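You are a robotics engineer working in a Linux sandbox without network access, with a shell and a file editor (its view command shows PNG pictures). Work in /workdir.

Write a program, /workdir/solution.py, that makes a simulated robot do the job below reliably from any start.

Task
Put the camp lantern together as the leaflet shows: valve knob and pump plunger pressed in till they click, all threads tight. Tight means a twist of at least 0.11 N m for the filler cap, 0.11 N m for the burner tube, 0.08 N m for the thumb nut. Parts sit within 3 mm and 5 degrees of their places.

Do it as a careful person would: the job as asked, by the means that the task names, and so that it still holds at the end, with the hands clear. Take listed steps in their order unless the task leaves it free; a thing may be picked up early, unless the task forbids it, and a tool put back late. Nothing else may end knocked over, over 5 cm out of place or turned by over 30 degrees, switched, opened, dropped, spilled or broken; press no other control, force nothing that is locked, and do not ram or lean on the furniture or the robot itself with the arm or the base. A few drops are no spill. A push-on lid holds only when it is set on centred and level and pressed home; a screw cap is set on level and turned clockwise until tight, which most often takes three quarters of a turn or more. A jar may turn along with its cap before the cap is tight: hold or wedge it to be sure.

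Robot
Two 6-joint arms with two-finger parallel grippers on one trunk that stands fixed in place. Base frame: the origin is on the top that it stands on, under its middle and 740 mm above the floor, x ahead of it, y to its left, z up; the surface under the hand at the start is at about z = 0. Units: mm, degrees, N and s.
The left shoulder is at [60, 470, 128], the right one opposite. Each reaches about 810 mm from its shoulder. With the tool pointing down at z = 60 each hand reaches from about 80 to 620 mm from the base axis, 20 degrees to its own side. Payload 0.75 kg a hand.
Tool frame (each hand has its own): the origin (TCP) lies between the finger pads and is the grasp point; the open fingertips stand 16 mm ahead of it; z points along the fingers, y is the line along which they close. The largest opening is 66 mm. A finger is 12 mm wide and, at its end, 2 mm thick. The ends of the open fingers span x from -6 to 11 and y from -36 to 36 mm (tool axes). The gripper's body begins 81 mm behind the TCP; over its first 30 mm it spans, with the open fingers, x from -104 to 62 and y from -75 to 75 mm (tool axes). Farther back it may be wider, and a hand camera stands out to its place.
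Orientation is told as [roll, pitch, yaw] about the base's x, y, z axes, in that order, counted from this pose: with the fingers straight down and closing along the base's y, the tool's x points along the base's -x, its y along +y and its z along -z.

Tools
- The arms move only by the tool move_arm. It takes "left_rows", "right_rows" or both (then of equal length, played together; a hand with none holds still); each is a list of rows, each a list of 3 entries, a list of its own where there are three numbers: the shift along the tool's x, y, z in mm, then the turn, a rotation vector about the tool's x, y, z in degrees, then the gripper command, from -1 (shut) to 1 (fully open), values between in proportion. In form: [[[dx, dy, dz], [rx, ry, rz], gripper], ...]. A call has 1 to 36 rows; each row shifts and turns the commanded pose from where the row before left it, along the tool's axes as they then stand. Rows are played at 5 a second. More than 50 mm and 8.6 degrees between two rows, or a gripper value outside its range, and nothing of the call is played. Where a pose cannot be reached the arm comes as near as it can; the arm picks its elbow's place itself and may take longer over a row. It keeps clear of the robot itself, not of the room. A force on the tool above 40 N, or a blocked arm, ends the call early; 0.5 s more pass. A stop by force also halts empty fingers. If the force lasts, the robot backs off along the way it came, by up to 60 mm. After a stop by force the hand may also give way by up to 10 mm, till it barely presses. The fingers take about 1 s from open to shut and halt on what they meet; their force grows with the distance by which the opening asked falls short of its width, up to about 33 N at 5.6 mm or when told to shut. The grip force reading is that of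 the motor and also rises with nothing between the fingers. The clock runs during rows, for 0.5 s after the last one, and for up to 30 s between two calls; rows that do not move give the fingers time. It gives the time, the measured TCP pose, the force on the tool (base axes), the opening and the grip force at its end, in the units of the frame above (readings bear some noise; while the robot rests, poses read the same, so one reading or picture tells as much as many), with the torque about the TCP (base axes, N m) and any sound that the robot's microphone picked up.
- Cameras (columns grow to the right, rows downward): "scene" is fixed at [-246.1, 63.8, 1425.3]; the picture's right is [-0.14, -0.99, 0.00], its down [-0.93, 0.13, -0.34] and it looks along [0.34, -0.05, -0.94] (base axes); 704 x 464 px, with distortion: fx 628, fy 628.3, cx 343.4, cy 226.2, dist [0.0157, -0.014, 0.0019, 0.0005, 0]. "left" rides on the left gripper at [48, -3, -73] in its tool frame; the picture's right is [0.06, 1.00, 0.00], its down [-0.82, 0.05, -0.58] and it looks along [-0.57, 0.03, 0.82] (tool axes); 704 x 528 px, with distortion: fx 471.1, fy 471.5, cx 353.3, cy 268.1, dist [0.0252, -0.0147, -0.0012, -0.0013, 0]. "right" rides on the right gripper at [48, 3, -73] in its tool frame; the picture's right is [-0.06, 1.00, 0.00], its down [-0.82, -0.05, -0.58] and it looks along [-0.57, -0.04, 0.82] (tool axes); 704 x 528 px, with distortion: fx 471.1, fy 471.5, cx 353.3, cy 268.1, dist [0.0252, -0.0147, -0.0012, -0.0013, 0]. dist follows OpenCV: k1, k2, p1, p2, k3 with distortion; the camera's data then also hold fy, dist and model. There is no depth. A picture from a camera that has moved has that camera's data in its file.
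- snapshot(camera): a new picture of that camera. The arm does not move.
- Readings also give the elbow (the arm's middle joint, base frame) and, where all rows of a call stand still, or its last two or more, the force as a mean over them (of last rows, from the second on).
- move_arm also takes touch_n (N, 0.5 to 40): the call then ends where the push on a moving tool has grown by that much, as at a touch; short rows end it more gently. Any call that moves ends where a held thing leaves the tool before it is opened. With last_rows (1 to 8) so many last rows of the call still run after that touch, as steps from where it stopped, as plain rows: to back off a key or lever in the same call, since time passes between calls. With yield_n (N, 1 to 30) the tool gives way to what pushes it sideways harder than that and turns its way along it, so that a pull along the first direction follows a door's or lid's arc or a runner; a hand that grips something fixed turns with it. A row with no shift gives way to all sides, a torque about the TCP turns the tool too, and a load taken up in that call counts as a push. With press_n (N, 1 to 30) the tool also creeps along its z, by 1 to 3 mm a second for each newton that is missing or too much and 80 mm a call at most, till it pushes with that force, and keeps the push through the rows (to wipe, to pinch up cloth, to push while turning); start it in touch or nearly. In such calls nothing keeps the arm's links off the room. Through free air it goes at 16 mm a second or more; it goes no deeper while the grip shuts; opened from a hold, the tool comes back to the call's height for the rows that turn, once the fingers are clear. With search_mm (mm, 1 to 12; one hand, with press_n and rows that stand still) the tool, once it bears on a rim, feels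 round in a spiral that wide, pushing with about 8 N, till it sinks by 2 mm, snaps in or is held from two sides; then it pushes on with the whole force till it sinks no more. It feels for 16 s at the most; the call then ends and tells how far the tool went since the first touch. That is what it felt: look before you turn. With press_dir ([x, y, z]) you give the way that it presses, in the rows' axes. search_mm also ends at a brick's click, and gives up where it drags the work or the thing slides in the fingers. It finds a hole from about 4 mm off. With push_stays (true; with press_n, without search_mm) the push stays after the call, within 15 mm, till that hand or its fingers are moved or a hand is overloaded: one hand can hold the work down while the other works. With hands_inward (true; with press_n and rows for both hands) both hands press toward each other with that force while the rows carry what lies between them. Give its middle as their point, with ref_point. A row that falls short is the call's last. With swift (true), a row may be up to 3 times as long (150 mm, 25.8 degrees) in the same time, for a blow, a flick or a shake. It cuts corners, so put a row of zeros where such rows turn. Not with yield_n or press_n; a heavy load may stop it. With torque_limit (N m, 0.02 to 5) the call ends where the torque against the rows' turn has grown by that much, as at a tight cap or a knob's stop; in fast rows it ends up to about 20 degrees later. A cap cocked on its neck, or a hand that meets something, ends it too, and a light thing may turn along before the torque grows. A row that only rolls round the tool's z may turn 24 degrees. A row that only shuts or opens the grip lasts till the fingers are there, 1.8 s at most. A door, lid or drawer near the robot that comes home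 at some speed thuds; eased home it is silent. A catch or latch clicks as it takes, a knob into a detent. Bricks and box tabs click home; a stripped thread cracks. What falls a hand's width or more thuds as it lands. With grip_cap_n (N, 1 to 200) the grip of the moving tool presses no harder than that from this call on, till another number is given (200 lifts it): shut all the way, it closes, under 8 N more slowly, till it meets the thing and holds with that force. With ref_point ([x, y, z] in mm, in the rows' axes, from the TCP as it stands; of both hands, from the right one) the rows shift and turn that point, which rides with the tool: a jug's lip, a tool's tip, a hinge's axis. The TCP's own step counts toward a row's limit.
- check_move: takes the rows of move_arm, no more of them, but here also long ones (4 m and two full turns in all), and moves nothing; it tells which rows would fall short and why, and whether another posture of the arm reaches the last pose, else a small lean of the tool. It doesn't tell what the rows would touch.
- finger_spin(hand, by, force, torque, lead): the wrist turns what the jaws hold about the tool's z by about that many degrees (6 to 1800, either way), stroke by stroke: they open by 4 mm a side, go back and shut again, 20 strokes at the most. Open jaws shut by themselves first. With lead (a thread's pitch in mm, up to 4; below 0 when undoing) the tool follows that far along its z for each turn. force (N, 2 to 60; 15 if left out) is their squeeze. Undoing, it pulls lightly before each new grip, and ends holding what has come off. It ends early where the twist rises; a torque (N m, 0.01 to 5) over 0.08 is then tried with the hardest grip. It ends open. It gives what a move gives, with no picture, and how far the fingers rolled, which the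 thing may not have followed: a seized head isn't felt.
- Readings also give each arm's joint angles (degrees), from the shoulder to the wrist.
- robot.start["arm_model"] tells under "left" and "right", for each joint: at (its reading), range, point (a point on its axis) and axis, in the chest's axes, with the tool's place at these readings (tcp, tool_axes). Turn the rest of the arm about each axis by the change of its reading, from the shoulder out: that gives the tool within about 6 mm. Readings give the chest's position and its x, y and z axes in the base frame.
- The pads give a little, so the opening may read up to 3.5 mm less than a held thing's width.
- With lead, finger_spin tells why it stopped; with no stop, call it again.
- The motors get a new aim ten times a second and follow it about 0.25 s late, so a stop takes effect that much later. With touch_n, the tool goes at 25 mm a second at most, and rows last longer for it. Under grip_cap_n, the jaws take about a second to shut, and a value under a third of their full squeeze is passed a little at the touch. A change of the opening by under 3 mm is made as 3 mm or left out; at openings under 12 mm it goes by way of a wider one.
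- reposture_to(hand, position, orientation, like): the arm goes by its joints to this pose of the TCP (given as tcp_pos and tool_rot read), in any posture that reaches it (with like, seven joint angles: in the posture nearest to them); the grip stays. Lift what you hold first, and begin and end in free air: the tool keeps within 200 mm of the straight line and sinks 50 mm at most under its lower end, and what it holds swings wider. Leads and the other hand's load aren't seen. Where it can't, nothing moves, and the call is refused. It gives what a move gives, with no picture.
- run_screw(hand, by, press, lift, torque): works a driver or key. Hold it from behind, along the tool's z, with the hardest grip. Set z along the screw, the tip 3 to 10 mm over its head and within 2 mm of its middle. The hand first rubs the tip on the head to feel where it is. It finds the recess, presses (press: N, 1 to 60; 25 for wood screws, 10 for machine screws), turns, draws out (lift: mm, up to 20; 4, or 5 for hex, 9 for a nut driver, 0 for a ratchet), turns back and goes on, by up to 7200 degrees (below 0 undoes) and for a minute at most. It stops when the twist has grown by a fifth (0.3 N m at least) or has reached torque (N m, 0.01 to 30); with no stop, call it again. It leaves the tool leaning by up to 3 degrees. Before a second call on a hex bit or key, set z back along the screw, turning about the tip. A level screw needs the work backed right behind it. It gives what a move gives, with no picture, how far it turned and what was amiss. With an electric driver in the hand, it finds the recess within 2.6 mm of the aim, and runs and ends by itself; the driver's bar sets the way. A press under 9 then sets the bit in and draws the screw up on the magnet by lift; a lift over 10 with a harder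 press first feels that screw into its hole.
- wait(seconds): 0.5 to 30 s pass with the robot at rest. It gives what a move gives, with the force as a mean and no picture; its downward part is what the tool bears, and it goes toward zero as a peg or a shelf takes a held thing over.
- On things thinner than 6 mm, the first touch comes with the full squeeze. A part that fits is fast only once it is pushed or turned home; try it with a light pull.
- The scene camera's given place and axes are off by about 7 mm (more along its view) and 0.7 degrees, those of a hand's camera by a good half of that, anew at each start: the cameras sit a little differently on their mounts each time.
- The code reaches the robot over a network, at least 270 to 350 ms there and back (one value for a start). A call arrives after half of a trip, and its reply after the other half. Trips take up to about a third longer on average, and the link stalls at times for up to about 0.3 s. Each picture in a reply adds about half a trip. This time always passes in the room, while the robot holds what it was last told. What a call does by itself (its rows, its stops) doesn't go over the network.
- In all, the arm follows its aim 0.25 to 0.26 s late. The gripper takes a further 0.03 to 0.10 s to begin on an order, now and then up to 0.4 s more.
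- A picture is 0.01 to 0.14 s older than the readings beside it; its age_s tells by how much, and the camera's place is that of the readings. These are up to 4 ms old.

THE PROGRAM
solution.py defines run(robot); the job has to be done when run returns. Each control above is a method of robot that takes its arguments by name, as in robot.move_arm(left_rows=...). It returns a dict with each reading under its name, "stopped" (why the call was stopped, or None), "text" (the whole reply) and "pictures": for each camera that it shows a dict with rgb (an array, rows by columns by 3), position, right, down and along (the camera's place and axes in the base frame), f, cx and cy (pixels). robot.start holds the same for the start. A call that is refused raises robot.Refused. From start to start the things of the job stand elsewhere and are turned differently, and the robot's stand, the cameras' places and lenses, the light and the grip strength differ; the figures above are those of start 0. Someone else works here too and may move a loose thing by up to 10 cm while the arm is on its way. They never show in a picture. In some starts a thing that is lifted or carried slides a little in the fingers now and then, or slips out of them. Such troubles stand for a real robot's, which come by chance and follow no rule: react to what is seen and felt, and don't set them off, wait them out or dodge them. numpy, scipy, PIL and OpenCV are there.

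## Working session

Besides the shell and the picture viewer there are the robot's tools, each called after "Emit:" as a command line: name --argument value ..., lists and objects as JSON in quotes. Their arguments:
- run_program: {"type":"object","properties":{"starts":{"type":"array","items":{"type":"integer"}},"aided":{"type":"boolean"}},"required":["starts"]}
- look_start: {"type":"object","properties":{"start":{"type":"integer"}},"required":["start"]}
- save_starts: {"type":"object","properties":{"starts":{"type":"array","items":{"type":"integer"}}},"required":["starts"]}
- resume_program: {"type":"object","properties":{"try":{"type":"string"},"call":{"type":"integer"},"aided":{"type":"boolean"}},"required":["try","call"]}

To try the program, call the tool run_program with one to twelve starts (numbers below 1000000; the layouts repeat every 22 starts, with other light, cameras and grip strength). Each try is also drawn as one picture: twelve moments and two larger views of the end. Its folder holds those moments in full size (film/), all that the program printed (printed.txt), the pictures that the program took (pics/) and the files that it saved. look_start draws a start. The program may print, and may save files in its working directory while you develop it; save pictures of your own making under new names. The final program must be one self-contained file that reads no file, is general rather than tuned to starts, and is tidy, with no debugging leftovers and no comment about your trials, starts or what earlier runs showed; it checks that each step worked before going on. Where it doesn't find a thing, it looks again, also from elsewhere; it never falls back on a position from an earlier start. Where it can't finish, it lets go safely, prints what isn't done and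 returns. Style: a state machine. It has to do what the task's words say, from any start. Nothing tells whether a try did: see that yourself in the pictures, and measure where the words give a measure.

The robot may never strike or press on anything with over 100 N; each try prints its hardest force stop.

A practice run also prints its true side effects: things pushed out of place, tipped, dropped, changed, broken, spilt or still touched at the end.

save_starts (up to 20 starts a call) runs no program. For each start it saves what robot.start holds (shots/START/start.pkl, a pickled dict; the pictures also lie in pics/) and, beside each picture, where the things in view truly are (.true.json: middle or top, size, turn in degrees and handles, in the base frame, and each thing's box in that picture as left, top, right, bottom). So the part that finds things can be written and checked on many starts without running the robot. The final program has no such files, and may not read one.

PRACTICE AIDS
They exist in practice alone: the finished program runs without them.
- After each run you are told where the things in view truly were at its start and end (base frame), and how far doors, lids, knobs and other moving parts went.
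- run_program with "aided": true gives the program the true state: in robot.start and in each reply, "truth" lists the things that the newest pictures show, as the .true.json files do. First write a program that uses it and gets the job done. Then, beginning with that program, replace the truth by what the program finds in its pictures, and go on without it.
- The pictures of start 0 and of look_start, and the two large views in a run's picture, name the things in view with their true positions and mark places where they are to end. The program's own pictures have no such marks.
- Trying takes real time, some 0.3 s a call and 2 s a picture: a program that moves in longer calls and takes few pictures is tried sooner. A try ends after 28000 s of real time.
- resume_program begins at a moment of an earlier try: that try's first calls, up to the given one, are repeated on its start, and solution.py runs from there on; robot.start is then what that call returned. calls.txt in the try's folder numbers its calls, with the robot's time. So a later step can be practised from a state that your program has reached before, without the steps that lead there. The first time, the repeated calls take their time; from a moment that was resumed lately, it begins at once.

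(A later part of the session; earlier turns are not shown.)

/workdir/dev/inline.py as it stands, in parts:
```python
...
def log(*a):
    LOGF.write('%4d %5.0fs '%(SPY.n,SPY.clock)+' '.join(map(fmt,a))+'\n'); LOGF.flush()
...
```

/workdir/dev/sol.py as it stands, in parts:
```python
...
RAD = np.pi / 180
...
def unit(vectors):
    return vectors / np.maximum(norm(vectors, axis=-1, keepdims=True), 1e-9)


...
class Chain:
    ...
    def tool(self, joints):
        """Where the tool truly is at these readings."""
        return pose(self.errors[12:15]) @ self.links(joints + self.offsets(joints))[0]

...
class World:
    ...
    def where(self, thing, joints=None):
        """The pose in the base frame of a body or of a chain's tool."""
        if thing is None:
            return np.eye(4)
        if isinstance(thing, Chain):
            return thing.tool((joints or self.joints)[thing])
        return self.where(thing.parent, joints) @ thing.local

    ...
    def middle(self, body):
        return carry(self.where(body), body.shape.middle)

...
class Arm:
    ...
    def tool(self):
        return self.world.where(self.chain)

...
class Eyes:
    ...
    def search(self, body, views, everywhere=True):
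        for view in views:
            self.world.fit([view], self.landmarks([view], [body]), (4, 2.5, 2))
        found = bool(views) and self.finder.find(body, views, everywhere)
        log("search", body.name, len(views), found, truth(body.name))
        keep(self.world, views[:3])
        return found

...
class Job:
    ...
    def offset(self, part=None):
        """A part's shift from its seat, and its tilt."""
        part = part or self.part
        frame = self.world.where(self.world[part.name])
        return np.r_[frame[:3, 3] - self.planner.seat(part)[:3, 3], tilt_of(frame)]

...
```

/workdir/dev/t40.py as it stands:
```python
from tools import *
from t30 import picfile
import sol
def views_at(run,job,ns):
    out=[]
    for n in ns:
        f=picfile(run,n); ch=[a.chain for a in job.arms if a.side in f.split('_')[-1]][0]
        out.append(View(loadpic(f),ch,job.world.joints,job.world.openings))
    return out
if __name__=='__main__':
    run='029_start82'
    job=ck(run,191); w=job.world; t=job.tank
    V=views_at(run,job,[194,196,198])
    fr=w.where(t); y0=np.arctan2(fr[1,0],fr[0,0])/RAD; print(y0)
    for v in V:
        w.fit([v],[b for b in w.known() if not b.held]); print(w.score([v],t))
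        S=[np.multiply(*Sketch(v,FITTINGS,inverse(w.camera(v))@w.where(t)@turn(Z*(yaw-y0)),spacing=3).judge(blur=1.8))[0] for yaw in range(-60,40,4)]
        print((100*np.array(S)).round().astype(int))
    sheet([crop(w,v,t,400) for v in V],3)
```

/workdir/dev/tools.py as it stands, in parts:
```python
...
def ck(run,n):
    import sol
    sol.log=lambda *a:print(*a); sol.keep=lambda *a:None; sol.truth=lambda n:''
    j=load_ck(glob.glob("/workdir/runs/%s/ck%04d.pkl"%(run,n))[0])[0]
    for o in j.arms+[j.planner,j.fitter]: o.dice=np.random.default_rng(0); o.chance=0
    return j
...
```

View /workdir/runs/031_start109/film.png

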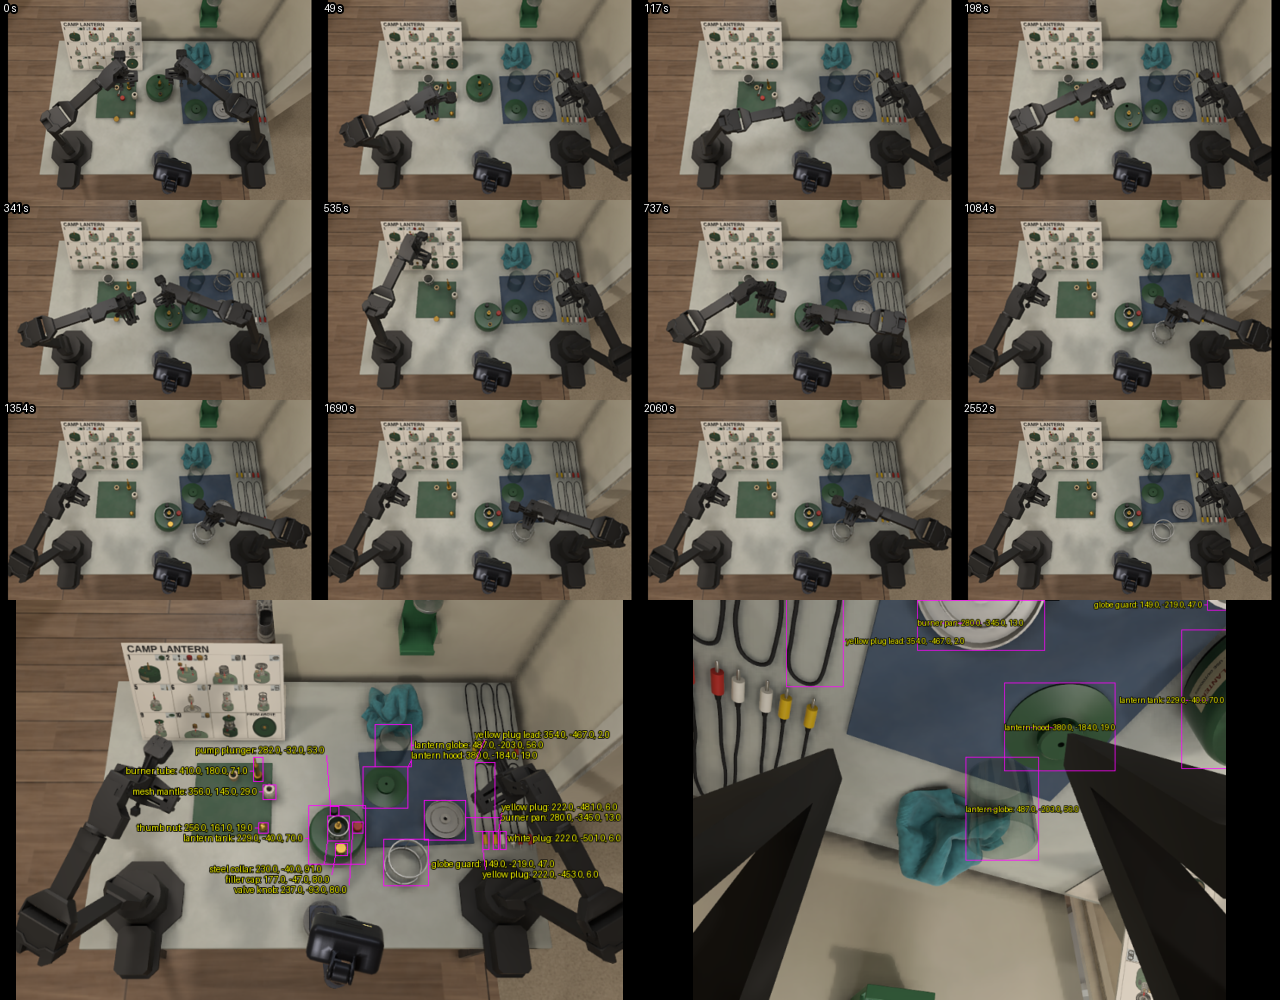

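```bash
cd /workdir; grep -E "try lantern globe|'tank':|search" runs/031_start109/log.txt | sed -E 's/^ *//; s/ +/ /g' | cut -c1-330 | head; grep -h "'tank':" runs/029*/log.txt runs/031*/log.txt runs/026*/log.txt | grep -oE "globe': '[0-9.]+" | cut -c10- | sort -n | tr '\n' ' '; cat dev/t10.py
```

```text
36 58s try lantern globe 0.50 [276.1 -338.9 55.5] 2.63
36 58s try lantern globe 0.50 [428.7 -194.7 56.4] 0.16
36 58s try lantern globe 0.30 [267.6 -340.7 48.0] 95.56
36 58s try lantern globe 0.33 [265.2 -342.9 42.5] 98.18
36 58s try lantern globe 0.35 [149.2 -208.2 43.7] 90.09
36 58s try lantern globe 0.35 [149.0 -210.2 41.7] 90.16
36 58s try lantern globe 0.23 [385.7 -493.4 46.5] 89.12
36 58s try lantern globe 0.20 [385.5 -489.3 57.2] 88.95
36 58s {'tank': '0.72', 'e knob': '0.86', 'er cap': '0.72', 'collar': '0.64', 'er pan': '0.76', 'r tube': '0.74', 'mantle': '0.82', ' globe': '0.44', ' guard': '0.62', 'n hood': '0.70', 'mb nut': '0.64', ' stand': '0.78', ' board': '0.83'}
64 140s try lantern globe 0.32 [269.9 -359.2 55.6] 1.62
0.44 0.48 0.52 0.54 0.54 0.55 0.56 0.56 0.56 0.57 0.57 0.57 0.57 0.59 0.59 0.59 0.60 0.60 0.61 0.61 0.61 0.62 0.63 0.63 0.64 0.64 0.64 0.65 0.65 0.66 from tools import *
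import sol
def load_survey(d):
    st=int(d.rstrip('/').split('start')[-1]); r=FakeRobot(st%22)
    r.start=dict(r.start)
    fs=sorted(glob.glob(d+'/pics/*_right.png'))[1:9],sorted(glob.glob(d+'/pics/*_left.png'))[1:10]
    ch=[Chain(r.start,s) for s in('right','left')]; w=World(ch); arms=[Arm(r,w,c) for c in ch]
    V=[[View(loadpic(f),c,{},{c:66.}) for f in ff] for ff,c in zip(fs,ch)]
    T=truth_of(st)
    if st%22==17: T['filler cap']=dict(centre=[224,209,13],tilt=10,yaw=0); T['valve knob']=dict(centre=[263,130,16],tilt=0,yaw=0)
    return w,arms,V,T
def report(w,V,T):
    VV=V[0]+V[1]; out=[]
    D={n:w.middle(w[n])-np.array(T[n]['centre']) for n in SHAPES if n in T and w[n].known}
    m=np.median([d for n,d in D.items()],axis=0)*[1,1,0]
    for n in SHAPES:
        b=w[n]
        if not b.known: out.append(n.split()[-1][:4]+':MISSING'); continue
        sc=w.score(VV,b); o='%s:%.2f'%(n.split()[-1][:4],sc[0])
        if n in D:
            e=D[n]-m
            if 'board' in n: e[2]=0
            if norm(e)>2.5: o+='(OFF %s)'%e.round()
            if abs(tilt_of(w.where(b))-T[n].get('tilt',0))>4 and n!='pump plunger': o+='(TILT %.0f/%.0f)'%(tilt_of(w.where(b)),T[n].get('tilt',0))
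            if n=='tank':
                y=np.arctan2(w.where(b)[1,0],w.where(b)[0,0])/RAD; o+='(yaw %.1f)'%((y-T[n]['yaw']+180)%360-180)
        out.append(o)
    print('shift',m[:2],' '.join(out),flush=True)
if __name__=='__main__':
    verbose='-v' in sys.argv
    def lg(*a):
        if verbose: print('%.0fs'%(time.time()-t0),*[('%.2f'%x if isinstance(x,(float,np.floating)) else x) for x in a],flush=True)
    sol.log=lg; sol.keep=lambda *a:None
    for d in [a for a in sys.argv[1:] if a[0]!='-']:
        d=glob.glob('/workdir/runs/'+d)[0]; t0=time.time()
        w,arms,V,T=load_survey(d); E=Eyes(w,arms); E.identify(*V)
        print(d[-11:],'%.0fs'%(time.time()-t0),end=' '); report(w,V,T)
        pickle.dump((w.save()[0].values().__iter__().__next__(),[c.errors for c in w.slots],{n:b.local for n,b in w.bodies.items()},[v.slip for v in V[0]+V[1]]),open(d+'/id.pkl','wb'))
        sheet([overlay(w,v) for v in V[0]+V[1]],5,d+'/id.jpg',.5)
```

```bash
cd /workdir; cat > dev/t45.py <<'E'
from t40 import *
import re
for f in sorted(glob.glob('/workdir/runs/029_*/log.txt')+glob.glob('/workdir/runs/031_*/log.txt')+glob.glob('/workdir/runs/03[2-9]_*/log.txt')):
    run=f.split('/')[-2]; L=open(f).read().split('\n')
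    if len(sys.argv)>1 and not run.startswith(sys.argv[1]): continue
    for i,l in enumerate(L):
        if '== leave globe guard' in l:
            n=int(l.split()[0]); job=ck(run,n); w=job.world; a=job.arm; b=job.body
            c=next((x for x in L[i:] if ' checked ' in x),None)
            off=np.array(re.search(r'\[(.*?)\]',c).group(1).split(),float)
            out=unit((a.tool[:3,3]-w.middle(b))*[1,1,0]); tan=np.cross(Z,out); R=np.array([out,tan])
            o=job.offset(); tz=w.where(b)[:3,2]
            print(run,'out',out[:2],'tool x.tan %.1f z.tan %.2f'%(a.tool[:3,0]@tan,a.tool[:3,2]@tan),'before',R@o[:3],'h %.1f'%o[2],'tilt',R@tz/RAD,'after',R@off[:3])
E
cd dev; python t45.py
```

```text
029_start71 out [-0.99  0.11] tool x.tan 1.0 z.tan -0.27 before [-0.06  0.85] h 20.0 tilt [-1.85  1.34] after [ 1.77 -1.52]
029_start72 out [-0.94  0.34] tool x.tan 1.0 z.tan -0.27 before [-0.26  0.3 ] h 15.9 tilt [-1.95  0.95] after [ 0.36 -0.4 ]
029_start77 out [-0.84  0.54] tool x.tan 1.0 z.tan -0.28 before [0.11 1.21] h 16.5 tilt [-1.64  1.55] after [1.01 0.65]
029_start80 out [-1.   -0.04] tool x.tan 1.0 z.tan -0.25 before [-0.11 -0.61] h 20.2 tilt [-0.1  -0.43] after [ 2.16 -1.09]
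029_start82 out [-0.98  0.21] tool x.tan 1.0 z.tan -0.27 before [ 0.72 -0.45] h 18.8 tilt [-0.31  0.36] after [ 2.05 -0.48]
029_start84 out [-1.   -0.07] tool x.tan 1.0 z.tan -0.25 before [1.62 0.15] h 17.2 tilt [-0.64 -0.31] after [1.95 0.77]
031_start103 out [-0.95  0.31] tool x.tan 1.0 z.tan -0.25 before [-0.7  -0.49] h 18.4 tilt [-0.1  -0.31] after [-2.4  0.6]
031_start107 out [-0.97  0.26] tool x.tan 1.0 z.tan -0.24 before [0.38 0.38] h 16.4 tilt [-0.26 -1.  ] after [2.02 0.96]
031_start69 out [-0.94  0.35] tool x.tan 1.0 z.tan -0.21 before [0.81 0.92] h 16.5 tilt [-0.51 -0.3 ] after [1.53 0.47]
031_start73 out [-0.98  0.18] tool x.tan 1.0 z.tan -0.25 before [-0.43 -0.89] h 18.0 tilt [-0.03 -0.18] after [-0.76 -1.97]
031_start74 out [-1.  0.] tool x.tan 1.0 z.tan -0.26 before [ 0.91 -0.32] h 18.1 tilt [ 0.05 -0.14] after [ 1.2 -0.5]
031_start89 out [-0.6 -0.8] tool x.tan 1.0 z.tan -0.00 before [ 0.5  -0.39] h 17.0 tilt [-0.43  0.04] after [2.12 0.33]
031_start90 out [-0.97  0.25] tool x.tan 1.0 z.tan -0.25 before [-0.28 -0.42] h 16.0 tilt [-0.09 -0.67] after [2.45 0.53]
031_start92 out [-1.   -0.03] tool x.tan 1.0 z.tan -0.25 before [ 0.73 -0.64] h 19.2 tilt [-0.22 -0.78] after [ 1.59 -0.35]
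031_start92 out [-0.98 -0.18] tool x.tan 1.0 z.tan -0.22 before [-0.45 -0.37] h 21.8 tilt [-0.47 -0.54] after [ 1.83 -1.14]
031_start93 out [-1.    0.09] tool x.tan 1.0 z.tan -0.25 before [ 0.01 -0.07] h 18.0 tilt [-0.08 -0.56] after [1.61 1.15]
```

```bash
cd /workdir; wc -l src/*.py; ls dev runs | head -150
```

```text
    90 src/10_head.py
   231 src/20_shapes.py
   118 src/30_chain.py
   201 src/40_view.py
   260 src/50_world.py
   119 src/60_room.py
   316 src/70_arm.py
   387 src/80_plan.py
   209 src/84_find.py
   242 src/85_eyes.py
   501 src/90_job.py
  2674 total
dev:
__pycache__
a.jpg
a.png
all.pkl
b.png
base.py
build.sh
cal1.py
cal2.py
cal3.py
cal_0_left.pkl
cal_0_right.pkl
cal_15_left.pkl
cal_15_right.pkl
cal_5_left.pkl
cal_5_right.pkl
cfg.py
cl.py
e1.py
e2.py
e3.py
e4.py
e5.py
ed.py
evid.py
evid2.py
final.py
fing.py
fing2.py
fing3.py
fric.py
geo.json
grid.py
harness.py
inline.py
kin.py
kin0.py
lg.sh
m0.png
m1.png
m2.png
m3.png
mont.py
prof.py
sm.sh
sol.py
solution_keep.py
src_022
src_024
src_026
src_029
t1.py
t10.py
t11.py
t12.py
t13.py
t14.py
t15.py
t16.py
t17.py
t2.py
t20.py
t21.py
t22.py
t23.py
t24.py
t25.py
t26.py
t27.py
t28.py
t29.py
t3.py
t30.py
t31.py
t4.py
t40.py
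t41.py
t42.py
t43.py
t44.py
t45.py
t5.py
t6.py
t7.py
t8.py
t9.py
tab.py
tools.py
vis0.py
vis1.py
w0.pkl
w15.pkl
w5.pkl
z.py

runs:
003_start1
004_start5
005_start5
006_start5
007_start0
007_start15
007_start5
008_start5
009_start5
010_start5
011_start5
012_start5
013_start5
014_start5
015_start5
016_start5
017_start5
018_start5
019_start5
020_start5
021_start17
021_start20
021_start21
021_start3
021_start4
021_start8
022_start15
022_start8
023_start45
023_start46
023_start48
023_start51
023_start56
023_start57
023_start65
024_start45
024_start46
024_start48
024_start53
024_start56
024_start57
024_start61
024_start64
024_start65
025_start53
026_start45
026_start46
026_start48
026_start53
026_start54
026_start56
026_start57
026_start61
```

```bash
cd /workdir; cat src/90_job.py
```

```text
# ----------------------------------------------------------------------- the job

class Job:
    """The state machine. Each state is a method that returns the next state."""

    MOST_TROUBLES, MOST_PLANS = 10, 26      # for one part
    MOST_TURN = 4400                        # degrees, for one thread
    # Where a part is aimed in one attempt after another, in case the cameras are a little off.
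    AIMS = [(0, 0, 0), (0, 0, 0), (1.7, 0, 0), (-1.7, 0, 0), (0, 1.7, 0), (0, -1.7, 0)]
    SURE = 0.08                             # N m by which a single reading has to pass a thread's twist

    def __init__(self, robot):
        chains = [Chain(robot.start, side) for side in ("right", "left")]
        self.world = World(chains)
        self.arms = right, left = [Arm(robot, self.world, chain) for chain in chains]
        right.other, left.other = left, right
        self.planner, self.fitter = (Planner(self.world, self.arms, spare) for spare in (1, 0))
        self.eyes = Eyes(self.world, self.arms)
        self.tank = self.world["tank"]
        self.todo = [TANK, *LEAFLET[:3], TANK, *LEAFLET[3:]]    # the tank can be slid till the collar hides its post
        self.begin_part()

    def begin_part(self):
        self.leg = self.stance = None
        self.watchers, self.gripped = [], 0
        self.troubles = self.plans = self.turned = 0
        self.fast = False       # the part has clicked, or its thread is tight
        self.pulled = False     # it has had its last turn by its foot

    @property
    def part(self):
        return self.leg.part if self.leg else self.todo[0]

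    @property
    def body(self):
        return self.world[self.part.name]

    @property
    def arm(self):
        return self.leg.arm

    def run(self, state):
        while state:
            try:
                state = state()
            except Exception as trouble:
                print(f"{self.todo[0].name if self.todo else 'at the end'}: {trouble}")
                self.troubles += 1
                state = self.recover if self.troubles <= self.MOST_TROUBLES else self.give_up

    # States: getting a part.

    def survey(self):
        self.eyes.survey()
        return self.plan

    def plan(self):
        """Find what is missing and choose the next carry."""
        if not self.todo:
            return self.inspect
        if not self.tank.known:
            return self.survey
        self.plans += 1
        if self.plans > self.MOST_PLANS:
            return self.give_up
        self.planner.chance = self.fitter.chance = np.clip(self.troubles - 1, 0, 3)
        part, needed = self.todo[0], [self.tank, self.world[self.todo[0].name]]
        for body in self.world.bodies.values():
            if body in self.eyes.lost or (body in needed and not body.known):
                if not self.eyes.find(body, everywhere=body in needed) and body in needed:
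                    self.eyes.lost.add(body)
                    raise Trouble(f"the {body.name} is not to be seen")
        if self.leg and self.arm.held:
            return self.unload if self.troubles % 2 == 0 else self.deliver
        if part is TANK:
            self.leg = self.planner.station(self.todo) if self.plans < 5 else None
            return self.approach if self.leg else self.advance
        self.leg = next(filter(None, (planner.next_leg(part) or planner.clearing(part, self.todo[1:])
                                      for planner in (self.planner, self.fitter))), None)
        if self.leg is None:
            self.eyes.lost.add(self.body)
            raise Trouble("no hand can take it where it lies")
        log("leg", self.part.name, self.arm.side, self.leg.cost, step_of(self.leg.hold.frame), "rest" if self.leg.rest is None else self.leg.rest[:3, 3], bool(self.leg.onward))
        return self.approach

    def approach(self):
        """Hover over the part and make sure of where it is."""
        arm, body = self.arm, self.body
        before = self.world.middle(body)
        arm.other.travel(arm.other.park, rest=0)
        arm.asked, self.watchers = arm.OPEN, [arm]
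        arm.travel(arm.joints_for(self.stance_at(arm, self.world.where(body), self.leg.hold).backed))
        if not self.eyes.confirm(arm, body) or self.eyes.lost or norm(self.world.middle(body) - before) > 12:
            return self.plan
        return self.push_home if self.part.clicks and self.entered() else self.pick

    def pick(self):
        arm, body = self.arm, self.body
        entered, mounted = self.entered(), body.parent is self.tank
        self.grasp(arm, self.leg.hold)
        if body is self.tank:
            return self.slide_tank
        if entered and self.part.twist:
            return self.tighten
        arm.lift(max(10, self.planner.clear_height(self.part) - self.height()) if mounted else 30)
        return self.deliver

    def slide_tank(self):
        """The tank is too heavy to carry, so it is drawn over the table by its post."""
        arm = self.arm
        arm.haul(self.leg.rest @ inverse(self.tank.local))
        self.release(None, standing(self.world.where(self.tank)), (3, 3, 0.05, 0.02, 0.02, 5))
        self.eyes.confirm(arm, self.tank)
        return self.plan

    def deliver(self):
        self.arm.other.travel(self.arm.other.park, rest=0)
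        self.check_hold(self.arm)
        if self.leg.onward:
            return self.hand_over
        return self.carry if self.leg.rest is None else self.set_down

    def hand_over(self):
        giver, taker, body, onward = self.arm, self.arm.other, self.body, self.leg.onward
        meeting = self.fitter.meeting(body, replace(self.leg, hold=self.present_hold()), onward)
        if meeting is None:
            return self.unload
        giver.travel(giver.joints_for(meeting.tool))
        self.check_hold(giver)
        taker.asked = taker.OPEN
        taker.travel(taker.joints_for(self.stance_at(taker, self.world.where(body), onward.hold).backed))
        if not self.eyes.confirm(taker, body):
            raise Trouble("the other hand does not see it")
        self.grasp(taker, onward.hold)
        opening, self.leg = self.leg.hold.opening, onward
        giver.set_fingers(min(opening + 8, giver.OPEN))
        giver.slide(giver.tool @ pose(-Z * 60))
        giver.set_fingers(giver.OPEN)
        return self.deliver

    def unload(self):
        """Choose a rest for a part that is of no use as it is held."""
        self.leg = self.fitter.setting_aside(
            self.part, [Leg(self.part, self.arm, self.present_hold(), 0)]) or self.leg
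        if self.leg.rest is None:
            raise Trouble("there is no place to put it down")
        return self.set_down

    def set_down(self):
        arm, body, rest = self.arm, self.body, self.leg.rest
        room, hold = Room(self.world, without=[body], extra=arm.other.skin()), self.present_hold()
        self.stance = (self.planner.leaving(arm, body, rest, hold, room)
                       or self.fitter.leaving(arm, body, rest, hold, room))
        if self.stance is None:
            raise Trouble("the hand has no room to put it down")
        frame = self.stance.tool @ body.local
        arm.travel(arm.joints_for(self.stance.raised))
        self.check_hold(arm)
        tool = frame @ inverse(body.local)
        arm.slide(pose(Z * 9) @ tool, 0.3)
        arm.settle(pose(Z * 6) @ tool, within=2)
        arm.sink(pose(-Z * 5) @ tool)
        log("set down", step_of(inverse(frame) @ self.world.where(body)))
        self.release(None, pose(rest[:3, 3], frame[:3, :3]), (2, 2, 0.05, 0.02, 0.02, 2))
        self.eyes.confirm(arm, body)
        return self.plan

    # States: fitting a part.

    def carry(self):
        """Bring the part over its place, and the free hand to where it can watch."""
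        arm, part = self.arm, self.part
        self.stance = self.fitter.seating(arm, part, self.present_hold())
        if self.stance is None:
            return self.unload
        arm.travel(arm.joints_for(self.stance.raised))
        swept = np.vstack([arm.skin(tool @ turn(Z * roll), arm.OPEN)
                           for tool in (self.stance.tool, self.stance.raised, self.stance.backed)
                           for roll in (range(0, 360, 30) if part.twist else (0,))])
        merit = self.eyes.witness_merit(arm, self.tool_for(self.spin(), part.gate + 4) @ self.body.local)
        posted = self.eyes.post(arm.other, self.planner.seat(part, part.gate - 20)[:3, 3], swept, merit)
        self.watchers = [arm, arm.other] if posted else [arm]
        return self.insert

    def insert(self):
        """Line the part up with its place and lower it past the rim; where it bears, lift it and try again."""
        arm, part, aim = self.arm, self.part, self.spin()
        end = self.planner.release_height(part, self.present_hold())
        mouth = max(part.gate, end)
        arm.heard = []
        self.watch(shifted=1.5, slid=1)
        if self.height() > mouth + 14:
            self.align(aim, self.height() - 4, 1.6)
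            arm.slide(self.tool_for(aim, mouth + 8))
        for shift in self.AIMS:
            aim = pose(carry(turn(Z * (arm.heading_to(arm.tool[:3, 3]) + 45 * self.troubles)), shift)) @ self.spin()
            self.align(aim, mouth, 0.7)
            if end > part.gate:
                self.sink_to(aim, end)
                return self.leave
            self.sink_to(aim, part.gate - 5)
            log("lowered", self.offset())
            self.watch(shifted=0.7, slid=1, pushed=True)
            log("entered", self.offset(), truth(self.part.name), truth("tank"))
            if self.entered():
                break
            arm.ease()
            arm.lift(mouth + 6 - self.height())
            self.watch(shifted=0.7, slid=1.5)
            if self.offset()[3] > 10:
                return self.unload
        else:
            raise Trouble("it does not go on")
        if self.height() > end + 12 and not part.twist:
            arm.slide(self.tool_for(aim, end + 5), 0.2)
        self.sink_to(aim, end - 3)
        log("inserted", self.offset(), truth(part.name), truth("tank"))
        return self.tighten if part.twist else self.leave

    def leave(self):
        self.release(self.tank, self.world.where(self.body), (1.5, 1.5, 1.5, 2, 2, 2))
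        return self.push_home if self.part.clicks else self.check

    def push_home(self):
        """Press on the part's top with the shut fingertips till it clicks."""
        arm, body = self.arm, self.body
        if not self.eyes.at_lantern(self.watchers, body, (0.3, 0.3, 1, 0.5, 0.5, 0), 2) or not self.entered():
            return self.check
        top = carry(self.world.where(body), Z * body.shape.height)
        tool = pose(top + Z * 20, (swing(arm.tool[:3, 2], -Z) @ arm.tool)[:3, :3])
        if not arm.clicked:
            arm.slide(pose(Z * 6) @ tool)
            arm.set_fingers(0, 10)
            arm.settle(tool, within=1.2)
            for force in (10, 20, 30):
                arm.press(force, 2.4)
                log(force, arm.tool[:3, 3] - top, arm.heard)
                if arm.clicked:
                    break
            arm.press(1, 2)
            arm.ease()
            arm.withdraw(Z * (tool[2, 3] + 20 - arm.tool[2, 3]))
            arm.set_fingers(arm.OPEN)
        self.fast = arm.clicked
        return self.check

    def tighten(self):
        """Turn the part by one stroke of the wrist."""
        arm = self.arm
        if self.turned > self.MOST_TURN:
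            self.turned = 1
            raise Trouble("its thread does not get tight")
        if self.needs_regrip(100):
            self.regrip()
        before = arm.roll
        reply = arm.press(3, 0.2 + (150 - before) / 75, 150 - before, torque_limit=0.1)
        self.turned += max(arm.roll - before, 30)
        log("stroke", self.turned, bool(reply["stopped"]), arm.twist, np.median(arm.drag), arm.heard)
        return self.snug if reply["stopped"] or arm.net_twist > 0.05 else self.tighten

    def snug(self):
        """Go on in small steps and measure the twist; the fingers slip before the thread suffers."""
        arm, part, twists, self.fast = self.arm, self.part, [], False
        steps, mean = (5, 0.1) if part.foot else (10, 0.11)
        while not self.fast and len(twists) < 14 and (len(twists) < 3 or max(twists[-3:]) > 0.06):
            if self.needs_regrip(150):
                self.regrip()
            arm.press(3, 0.2, 10)
            twists.append(arm.net_twist)
            self.turned += 10
            if twists[-1] > 0.25 and self.turned < 400 and self.offset()[2] > 2.2:
                return self.back_off
            self.fast = len(twists) > 2 and (sorted(twists)[-2] > part.twist + self.SURE
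                                             or sum(twists[-steps:]) / steps > mean)
        log("snug", twists, self.fast, arm.heard)
        return self.leave if self.fast else self.tighten

    def back_off(self):
        """A thread that binds at its start is cocked: turn it back and let the part right itself."""
        self.arm.press(3, 0.8, max(-60, -165 - self.arm.roll))
        self.regrip()
        return self.tighten

    def pull_tight(self):
        """The fingers slip early on a thin shaft, so they take its foot from the side and swing it further."""
        arm, body, self.pulled = self.arm, self.body, True
        self.leg = replace(self.leg, hold=holds([self.part.foot], (-45,))[0])
        arm.travel(arm.joints_for(self.stance_at(arm, self.world.where(body), self.leg.hold).backed))
        self.grasp(arm, self.leg.hold)
        tool, foot = arm.tool, self.world.where(body)[:3, 3]
        swung = (arm.chain.joints_for(turned_about(tool, foot, turn(Z * -angle))) for angle in range(0, 29, 4))
        arm.follow(list(itertools.takewhile(lambda joints: joints is not None, swung)), 0.25, rest=1)
        log("pulled", arm.opening, step_of(arm.tool @ inverse(tool))[5])
        return self.leave

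    def check(self):
        """See that the part sits in its place, and has clicked or is tight."""
        world, body, part = self.world, self.body, self.part
        left_at = world.where(body)
        world.put(body, self.planner.seat(part), (0.3, 0.3, 0, 0.3, 0.3, 0), self.tank)
        play = 1.5 if part.name in ("lantern globe", "globe guard") else 0.2
        if not self.eyes.at_lantern(self.watchers, body, (play, play, 2, 1, 1, 0), 3):
            world.put(body, left_at, np.zeros(6), self.tank)
            if not self.eyes.at_lantern(self.watchers, body, (2, 2, 3, 3, 3, 0), 3):
                world.put(body, left_at, np.zeros(6))
                self.eyes.lost.add(body)
                raise Trouble("it is not on the lantern")
        log("checked", self.offset(), truth(body.name), truth("tank"))
        if not self.seated(part):
            raise Trouble("it does not sit in its place")
        if (part.clicks or part.twist) and not self.fast:
            raise Trouble("it has not clicked" if part.clicks else "it is not tight")
        return self.pull_tight if part.foot and not self.pulled else self.advance

    def advance(self):
        self.todo.pop(0)
        self.begin_part()
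        return self.plan

    # States: trouble, and the end.

    def recover(self):
        """Bring the hands clear, and see what they still hold."""
        for arm in self.arms:
            arm.ease()
        for arm in sorted(self.arms, key=lambda arm: arm.held is not None):
            if arm.held is self.tank:
                self.world.put(self.tank, standing(self.world.where(self.tank)), (3, 3, 0.05, 0.02, 0.02, 5))
            elif arm.held and self.turned and self.entered():
                self.world.put(self.body, self.world.where(self.body), (2, 2, 2, 2, 2, 0), self.tank)
            elif arm.held:
                arm.rest(5)
                if arm.opening < max(1, self.leg.hold.width - 5) or not self.eyes.in_hand(arm, pushed=True):
                    self.eyes.write_off(arm.held)
            if arm.held:
                if norm(self.offset()[:2]) < 30 and self.height() < self.planner.clear_height(self.part):
                    arm.withdraw(Z * (self.planner.clear_height(self.part) - self.height()))
            elif arm.asked < arm.OPEN:
                arm.set_fingers(min(max(arm.opening + 10, arm.asked), arm.OPEN))
                arm.withdraw(-55 * arm.tool[:3, 2])
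                arm.set_fingers(arm.OPEN)
        return self.plan

    def give_up(self):
        """Put down what is held, bring the hands clear and say what is left."""
        self.fitter.chance = 3
        steps = [self.recover, lambda: self.leg and self.arm.held and self.unload()()] * 3
        for step in steps + [functools.partial(arm.travel, arm.park) for arm in self.arms]:
            try:
                step()
            except Exception as trouble:
                print(f"while letting go: {trouble}")
        if self.todo:
            print("Not done:", ", ".join(part.name for part in self.todo if part is not TANK))

    def inspect(self):
        """Look the finished lantern over from both sides."""
        for arm in self.arms:
            arm.travel(arm.park, rest=0)
        views = [arm.look() for arm in self.arms
                 if self.eyes.post(arm, self.world.middle(self.tank) + Z * 70, arm.other.skin())]
        self.eyes.track(views, {self.tank: (2, 2, 0, 0, 0, 2)}, self.planner.lantern())
        amiss = [part.name for part in LEAFLET for score, seen in [self.world.score(views, self.world[part.name])]
                 if seen > 0.6 and score < 0.15]
        log("end", truth("burner tube"), truth("tank"))
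        log("inspect", [(part.name[-5:], self.world.score(views, self.world[part.name])) for part in LEAFLET])
        print("Not in its place any more: " + ", ".join(amiss) if amiss else "The lantern is put together.")
        return self.finish

    def finish(self):
        for arm in self.arms:
            arm.travel(arm.park)

    # Holding and letting go.

    def stance_at(self, arm, frame, hold, near=None):
        body = self.body
        room = Room(self.world, self.planner.lantern() if body.parent is self.tank else (), [body], arm.other.skin())
        rise = 0 if body.parent is arm.other.chain else 30
        for planner in (self.planner, self.fitter):
            stance = planner.stance(arm, body, frame, hold, room, rise, near=near)
            if stance:
                return stance
        raise Trouble("the hand has no room there")

    def grasp(self, arm, hold):
        body = self.body
        self.stance = self.stance_at(arm, self.world.where(body), hold, arm.tool)
        own = inverse(self.world.where(body)) @ self.stance.tool
        arm.asked = hold.opening
        arm.slide(self.stance.tool @ pose(-Z * 26), 0.8, rest=2)
        if not self.eyes.confirm(arm, body, 0.4):
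            raise Trouble("it is gone from under the hand")
        self.close_on(arm, self.world.where(body) @ own, hold)

    def close_on(self, arm, tool, hold):
        """Go down on the part from just over it, and shut the fingers."""
        body = self.body
        arm.settle(tool @ pose(Z * max(-22, (inverse(tool) @ arm.tool)[2, 3])), within=1.2)
        arm.slide(tool @ pose(-Z * 2), 0.3)
        arm.settle(tool, within=0.8)
        arm.set_fingers(0, self.part.squeeze)
        log("gripped", arm.opening, step_of(inverse(tool) @ arm.tool))
        self.gripped = arm.opening
        if not max(0.8, hold.width - 4.5) < arm.opening < hold.width + 3.5:
            if not body.held:
                self.eyes.lost.add(body)
            raise Trouble("the fingers did not close on it")
        self.world.put(body, self.world.where(body), (1, 1, 1, 2, 2, 2), arm.chain)

    def check_hold(self, arm):
        if not self.eyes.in_hand(arm):
            raise Trouble("it is not in the fingers as it should be")

    def present_hold(self):
        return Hold(inverse(self.body.local), self.leg.hold.width)

    def needs_regrip(self, most_roll):
        """Whether the wrist is near the end of its roll, or the part is working its way out of the fingers."""
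        return self.arm.roll > most_roll or self.arm.opening < self.gripped - 1.5

    def regrip(self):
        """Let go of a threaded part, roll the wrist back above it and take hold anew."""
        arm, body, hold = self.arm, self.body, self.leg.hold
        arm.ease()
        self.world.put(body, self.planner.seat(self.part, self.part.seat[2] + 2), (0.3, 0.3, 0, 0.3, 0.3, 0), self.tank)
        room, tool = Room(self.world, self.planner.lantern(), [body]), arm.tool
        roll = max((-150, -165, -135, -120, -105), key=lambda roll: min(
            3, room.clearance(arm.chain, tool @ turn(Z * (roll - arm.roll)), hold.opening)))
        arm.set_fingers(hold.width + 8)
        arm.withdraw(Z * 25)
        arm.asked = hold.opening
        arm.roll_to(roll)
        if not self.eyes.at_lantern(self.watchers, body, (0, 0, 2, 0.5, 0.5, 0), 2):
            self.eyes.write_off(body)
            raise Trouble("it has not taken on its thread")
        log("regrip", self.offset(), truth(body.name), truth("tank"))
        level = (swing(arm.tool[:3, 2], -Z) @ arm.tool)[:3, :3]
        self.close_on(arm, pose(self.world.where(body)[:3, 3] + Z * hold.frame[2, 3], level), hold)

    def release(self, parent, frame, doubt):
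        arm = self.arm
        arm.ease()
        self.world.put(self.body, frame, doubt, parent)
        arm.set_fingers(self.leg.hold.width + 8 if self.fast else self.leg.hold.opening)
        arm.withdraw(-(norm(self.stance.backed[:3, 3] - self.stance.tool[:3, 3]) + 8) * arm.tool[:3, 2])
        arm.set_fingers(arm.OPEN)

    # Lining a part up with its seat.

    def offset(self, part=None):
        """A part's shift from its seat, and its tilt."""
        part = part or self.part
        frame = self.world.where(self.world[part.name])
        return np.r_[frame[:3, 3] - self.planner.seat(part)[:3, 3], tilt_of(frame)]

    def height(self):
        return self.part.seat[2] + self.offset()[2]

    def entered(self):
        offset = self.offset()
        return (self.part is not TANK and norm(offset[:2]) < 4 and offset[3] < 9
                and self.part.seat[2] - 5 < self.height() < self.part.gate - 2.5)

    def seated(self, part):
        offset = self.offset(part)
        return norm(offset[:2]) < 3 and abs(offset[2]) < 2.8 and offset[3] < 5

    def spin(self):
        """How the held part is to be turned at its seat. The hand makes up for a tilt, unless it has to roll."""
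        frame = pose(rot=(self.stance.tool @ self.body.local)[:3, :3])
        return frame if self.part.twist else swing(frame[:3, 2], Z) @ frame

    def tool_for(self, aim, height):
        return pose(self.planner.seat(self.part, height)[:3, 3]) @ aim @ inverse(self.body.local)

    def watch(self, shifted, slid, pushed=False):
        """Look at the held part, which may have shifted in the fingers, and at the lantern."""
        doubt = shifted * np.array((1, 1, 1, 2, 2, 2))
        if not self.eyes.at_lantern(self.watchers, self.body, doubt, slid, pushed):
            raise Trouble("it is not in the fingers as it should be")

    def align(self, aim, height, within):
        """Hold the part just over where it would be at some height."""
        for _ in range(3):
            tool = self.arm.over(self.tool_for(aim, height), 4)
            self.arm.settle(tool, self.body.local[:3, 3], 0.8 * within)
            self.watch(shifted=0.3, slid=0.3)
            tool = self.arm.over(self.tool_for(aim, height), 4)
            miss = (self.world.where(self.body) - tool @ self.body.local)[:2, 3]
            log("aligned", miss, self.offset(), truth(self.part.name))
            if norm(miss) < 1.3 * within:
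                return

    def sink_to(self, aim, height):
        self.arm.sink(self.tool_for(aim, height), self.body.local[:3, 3])


def run(robot):
    job = Job(robot)
    job.run(job.survey)
```

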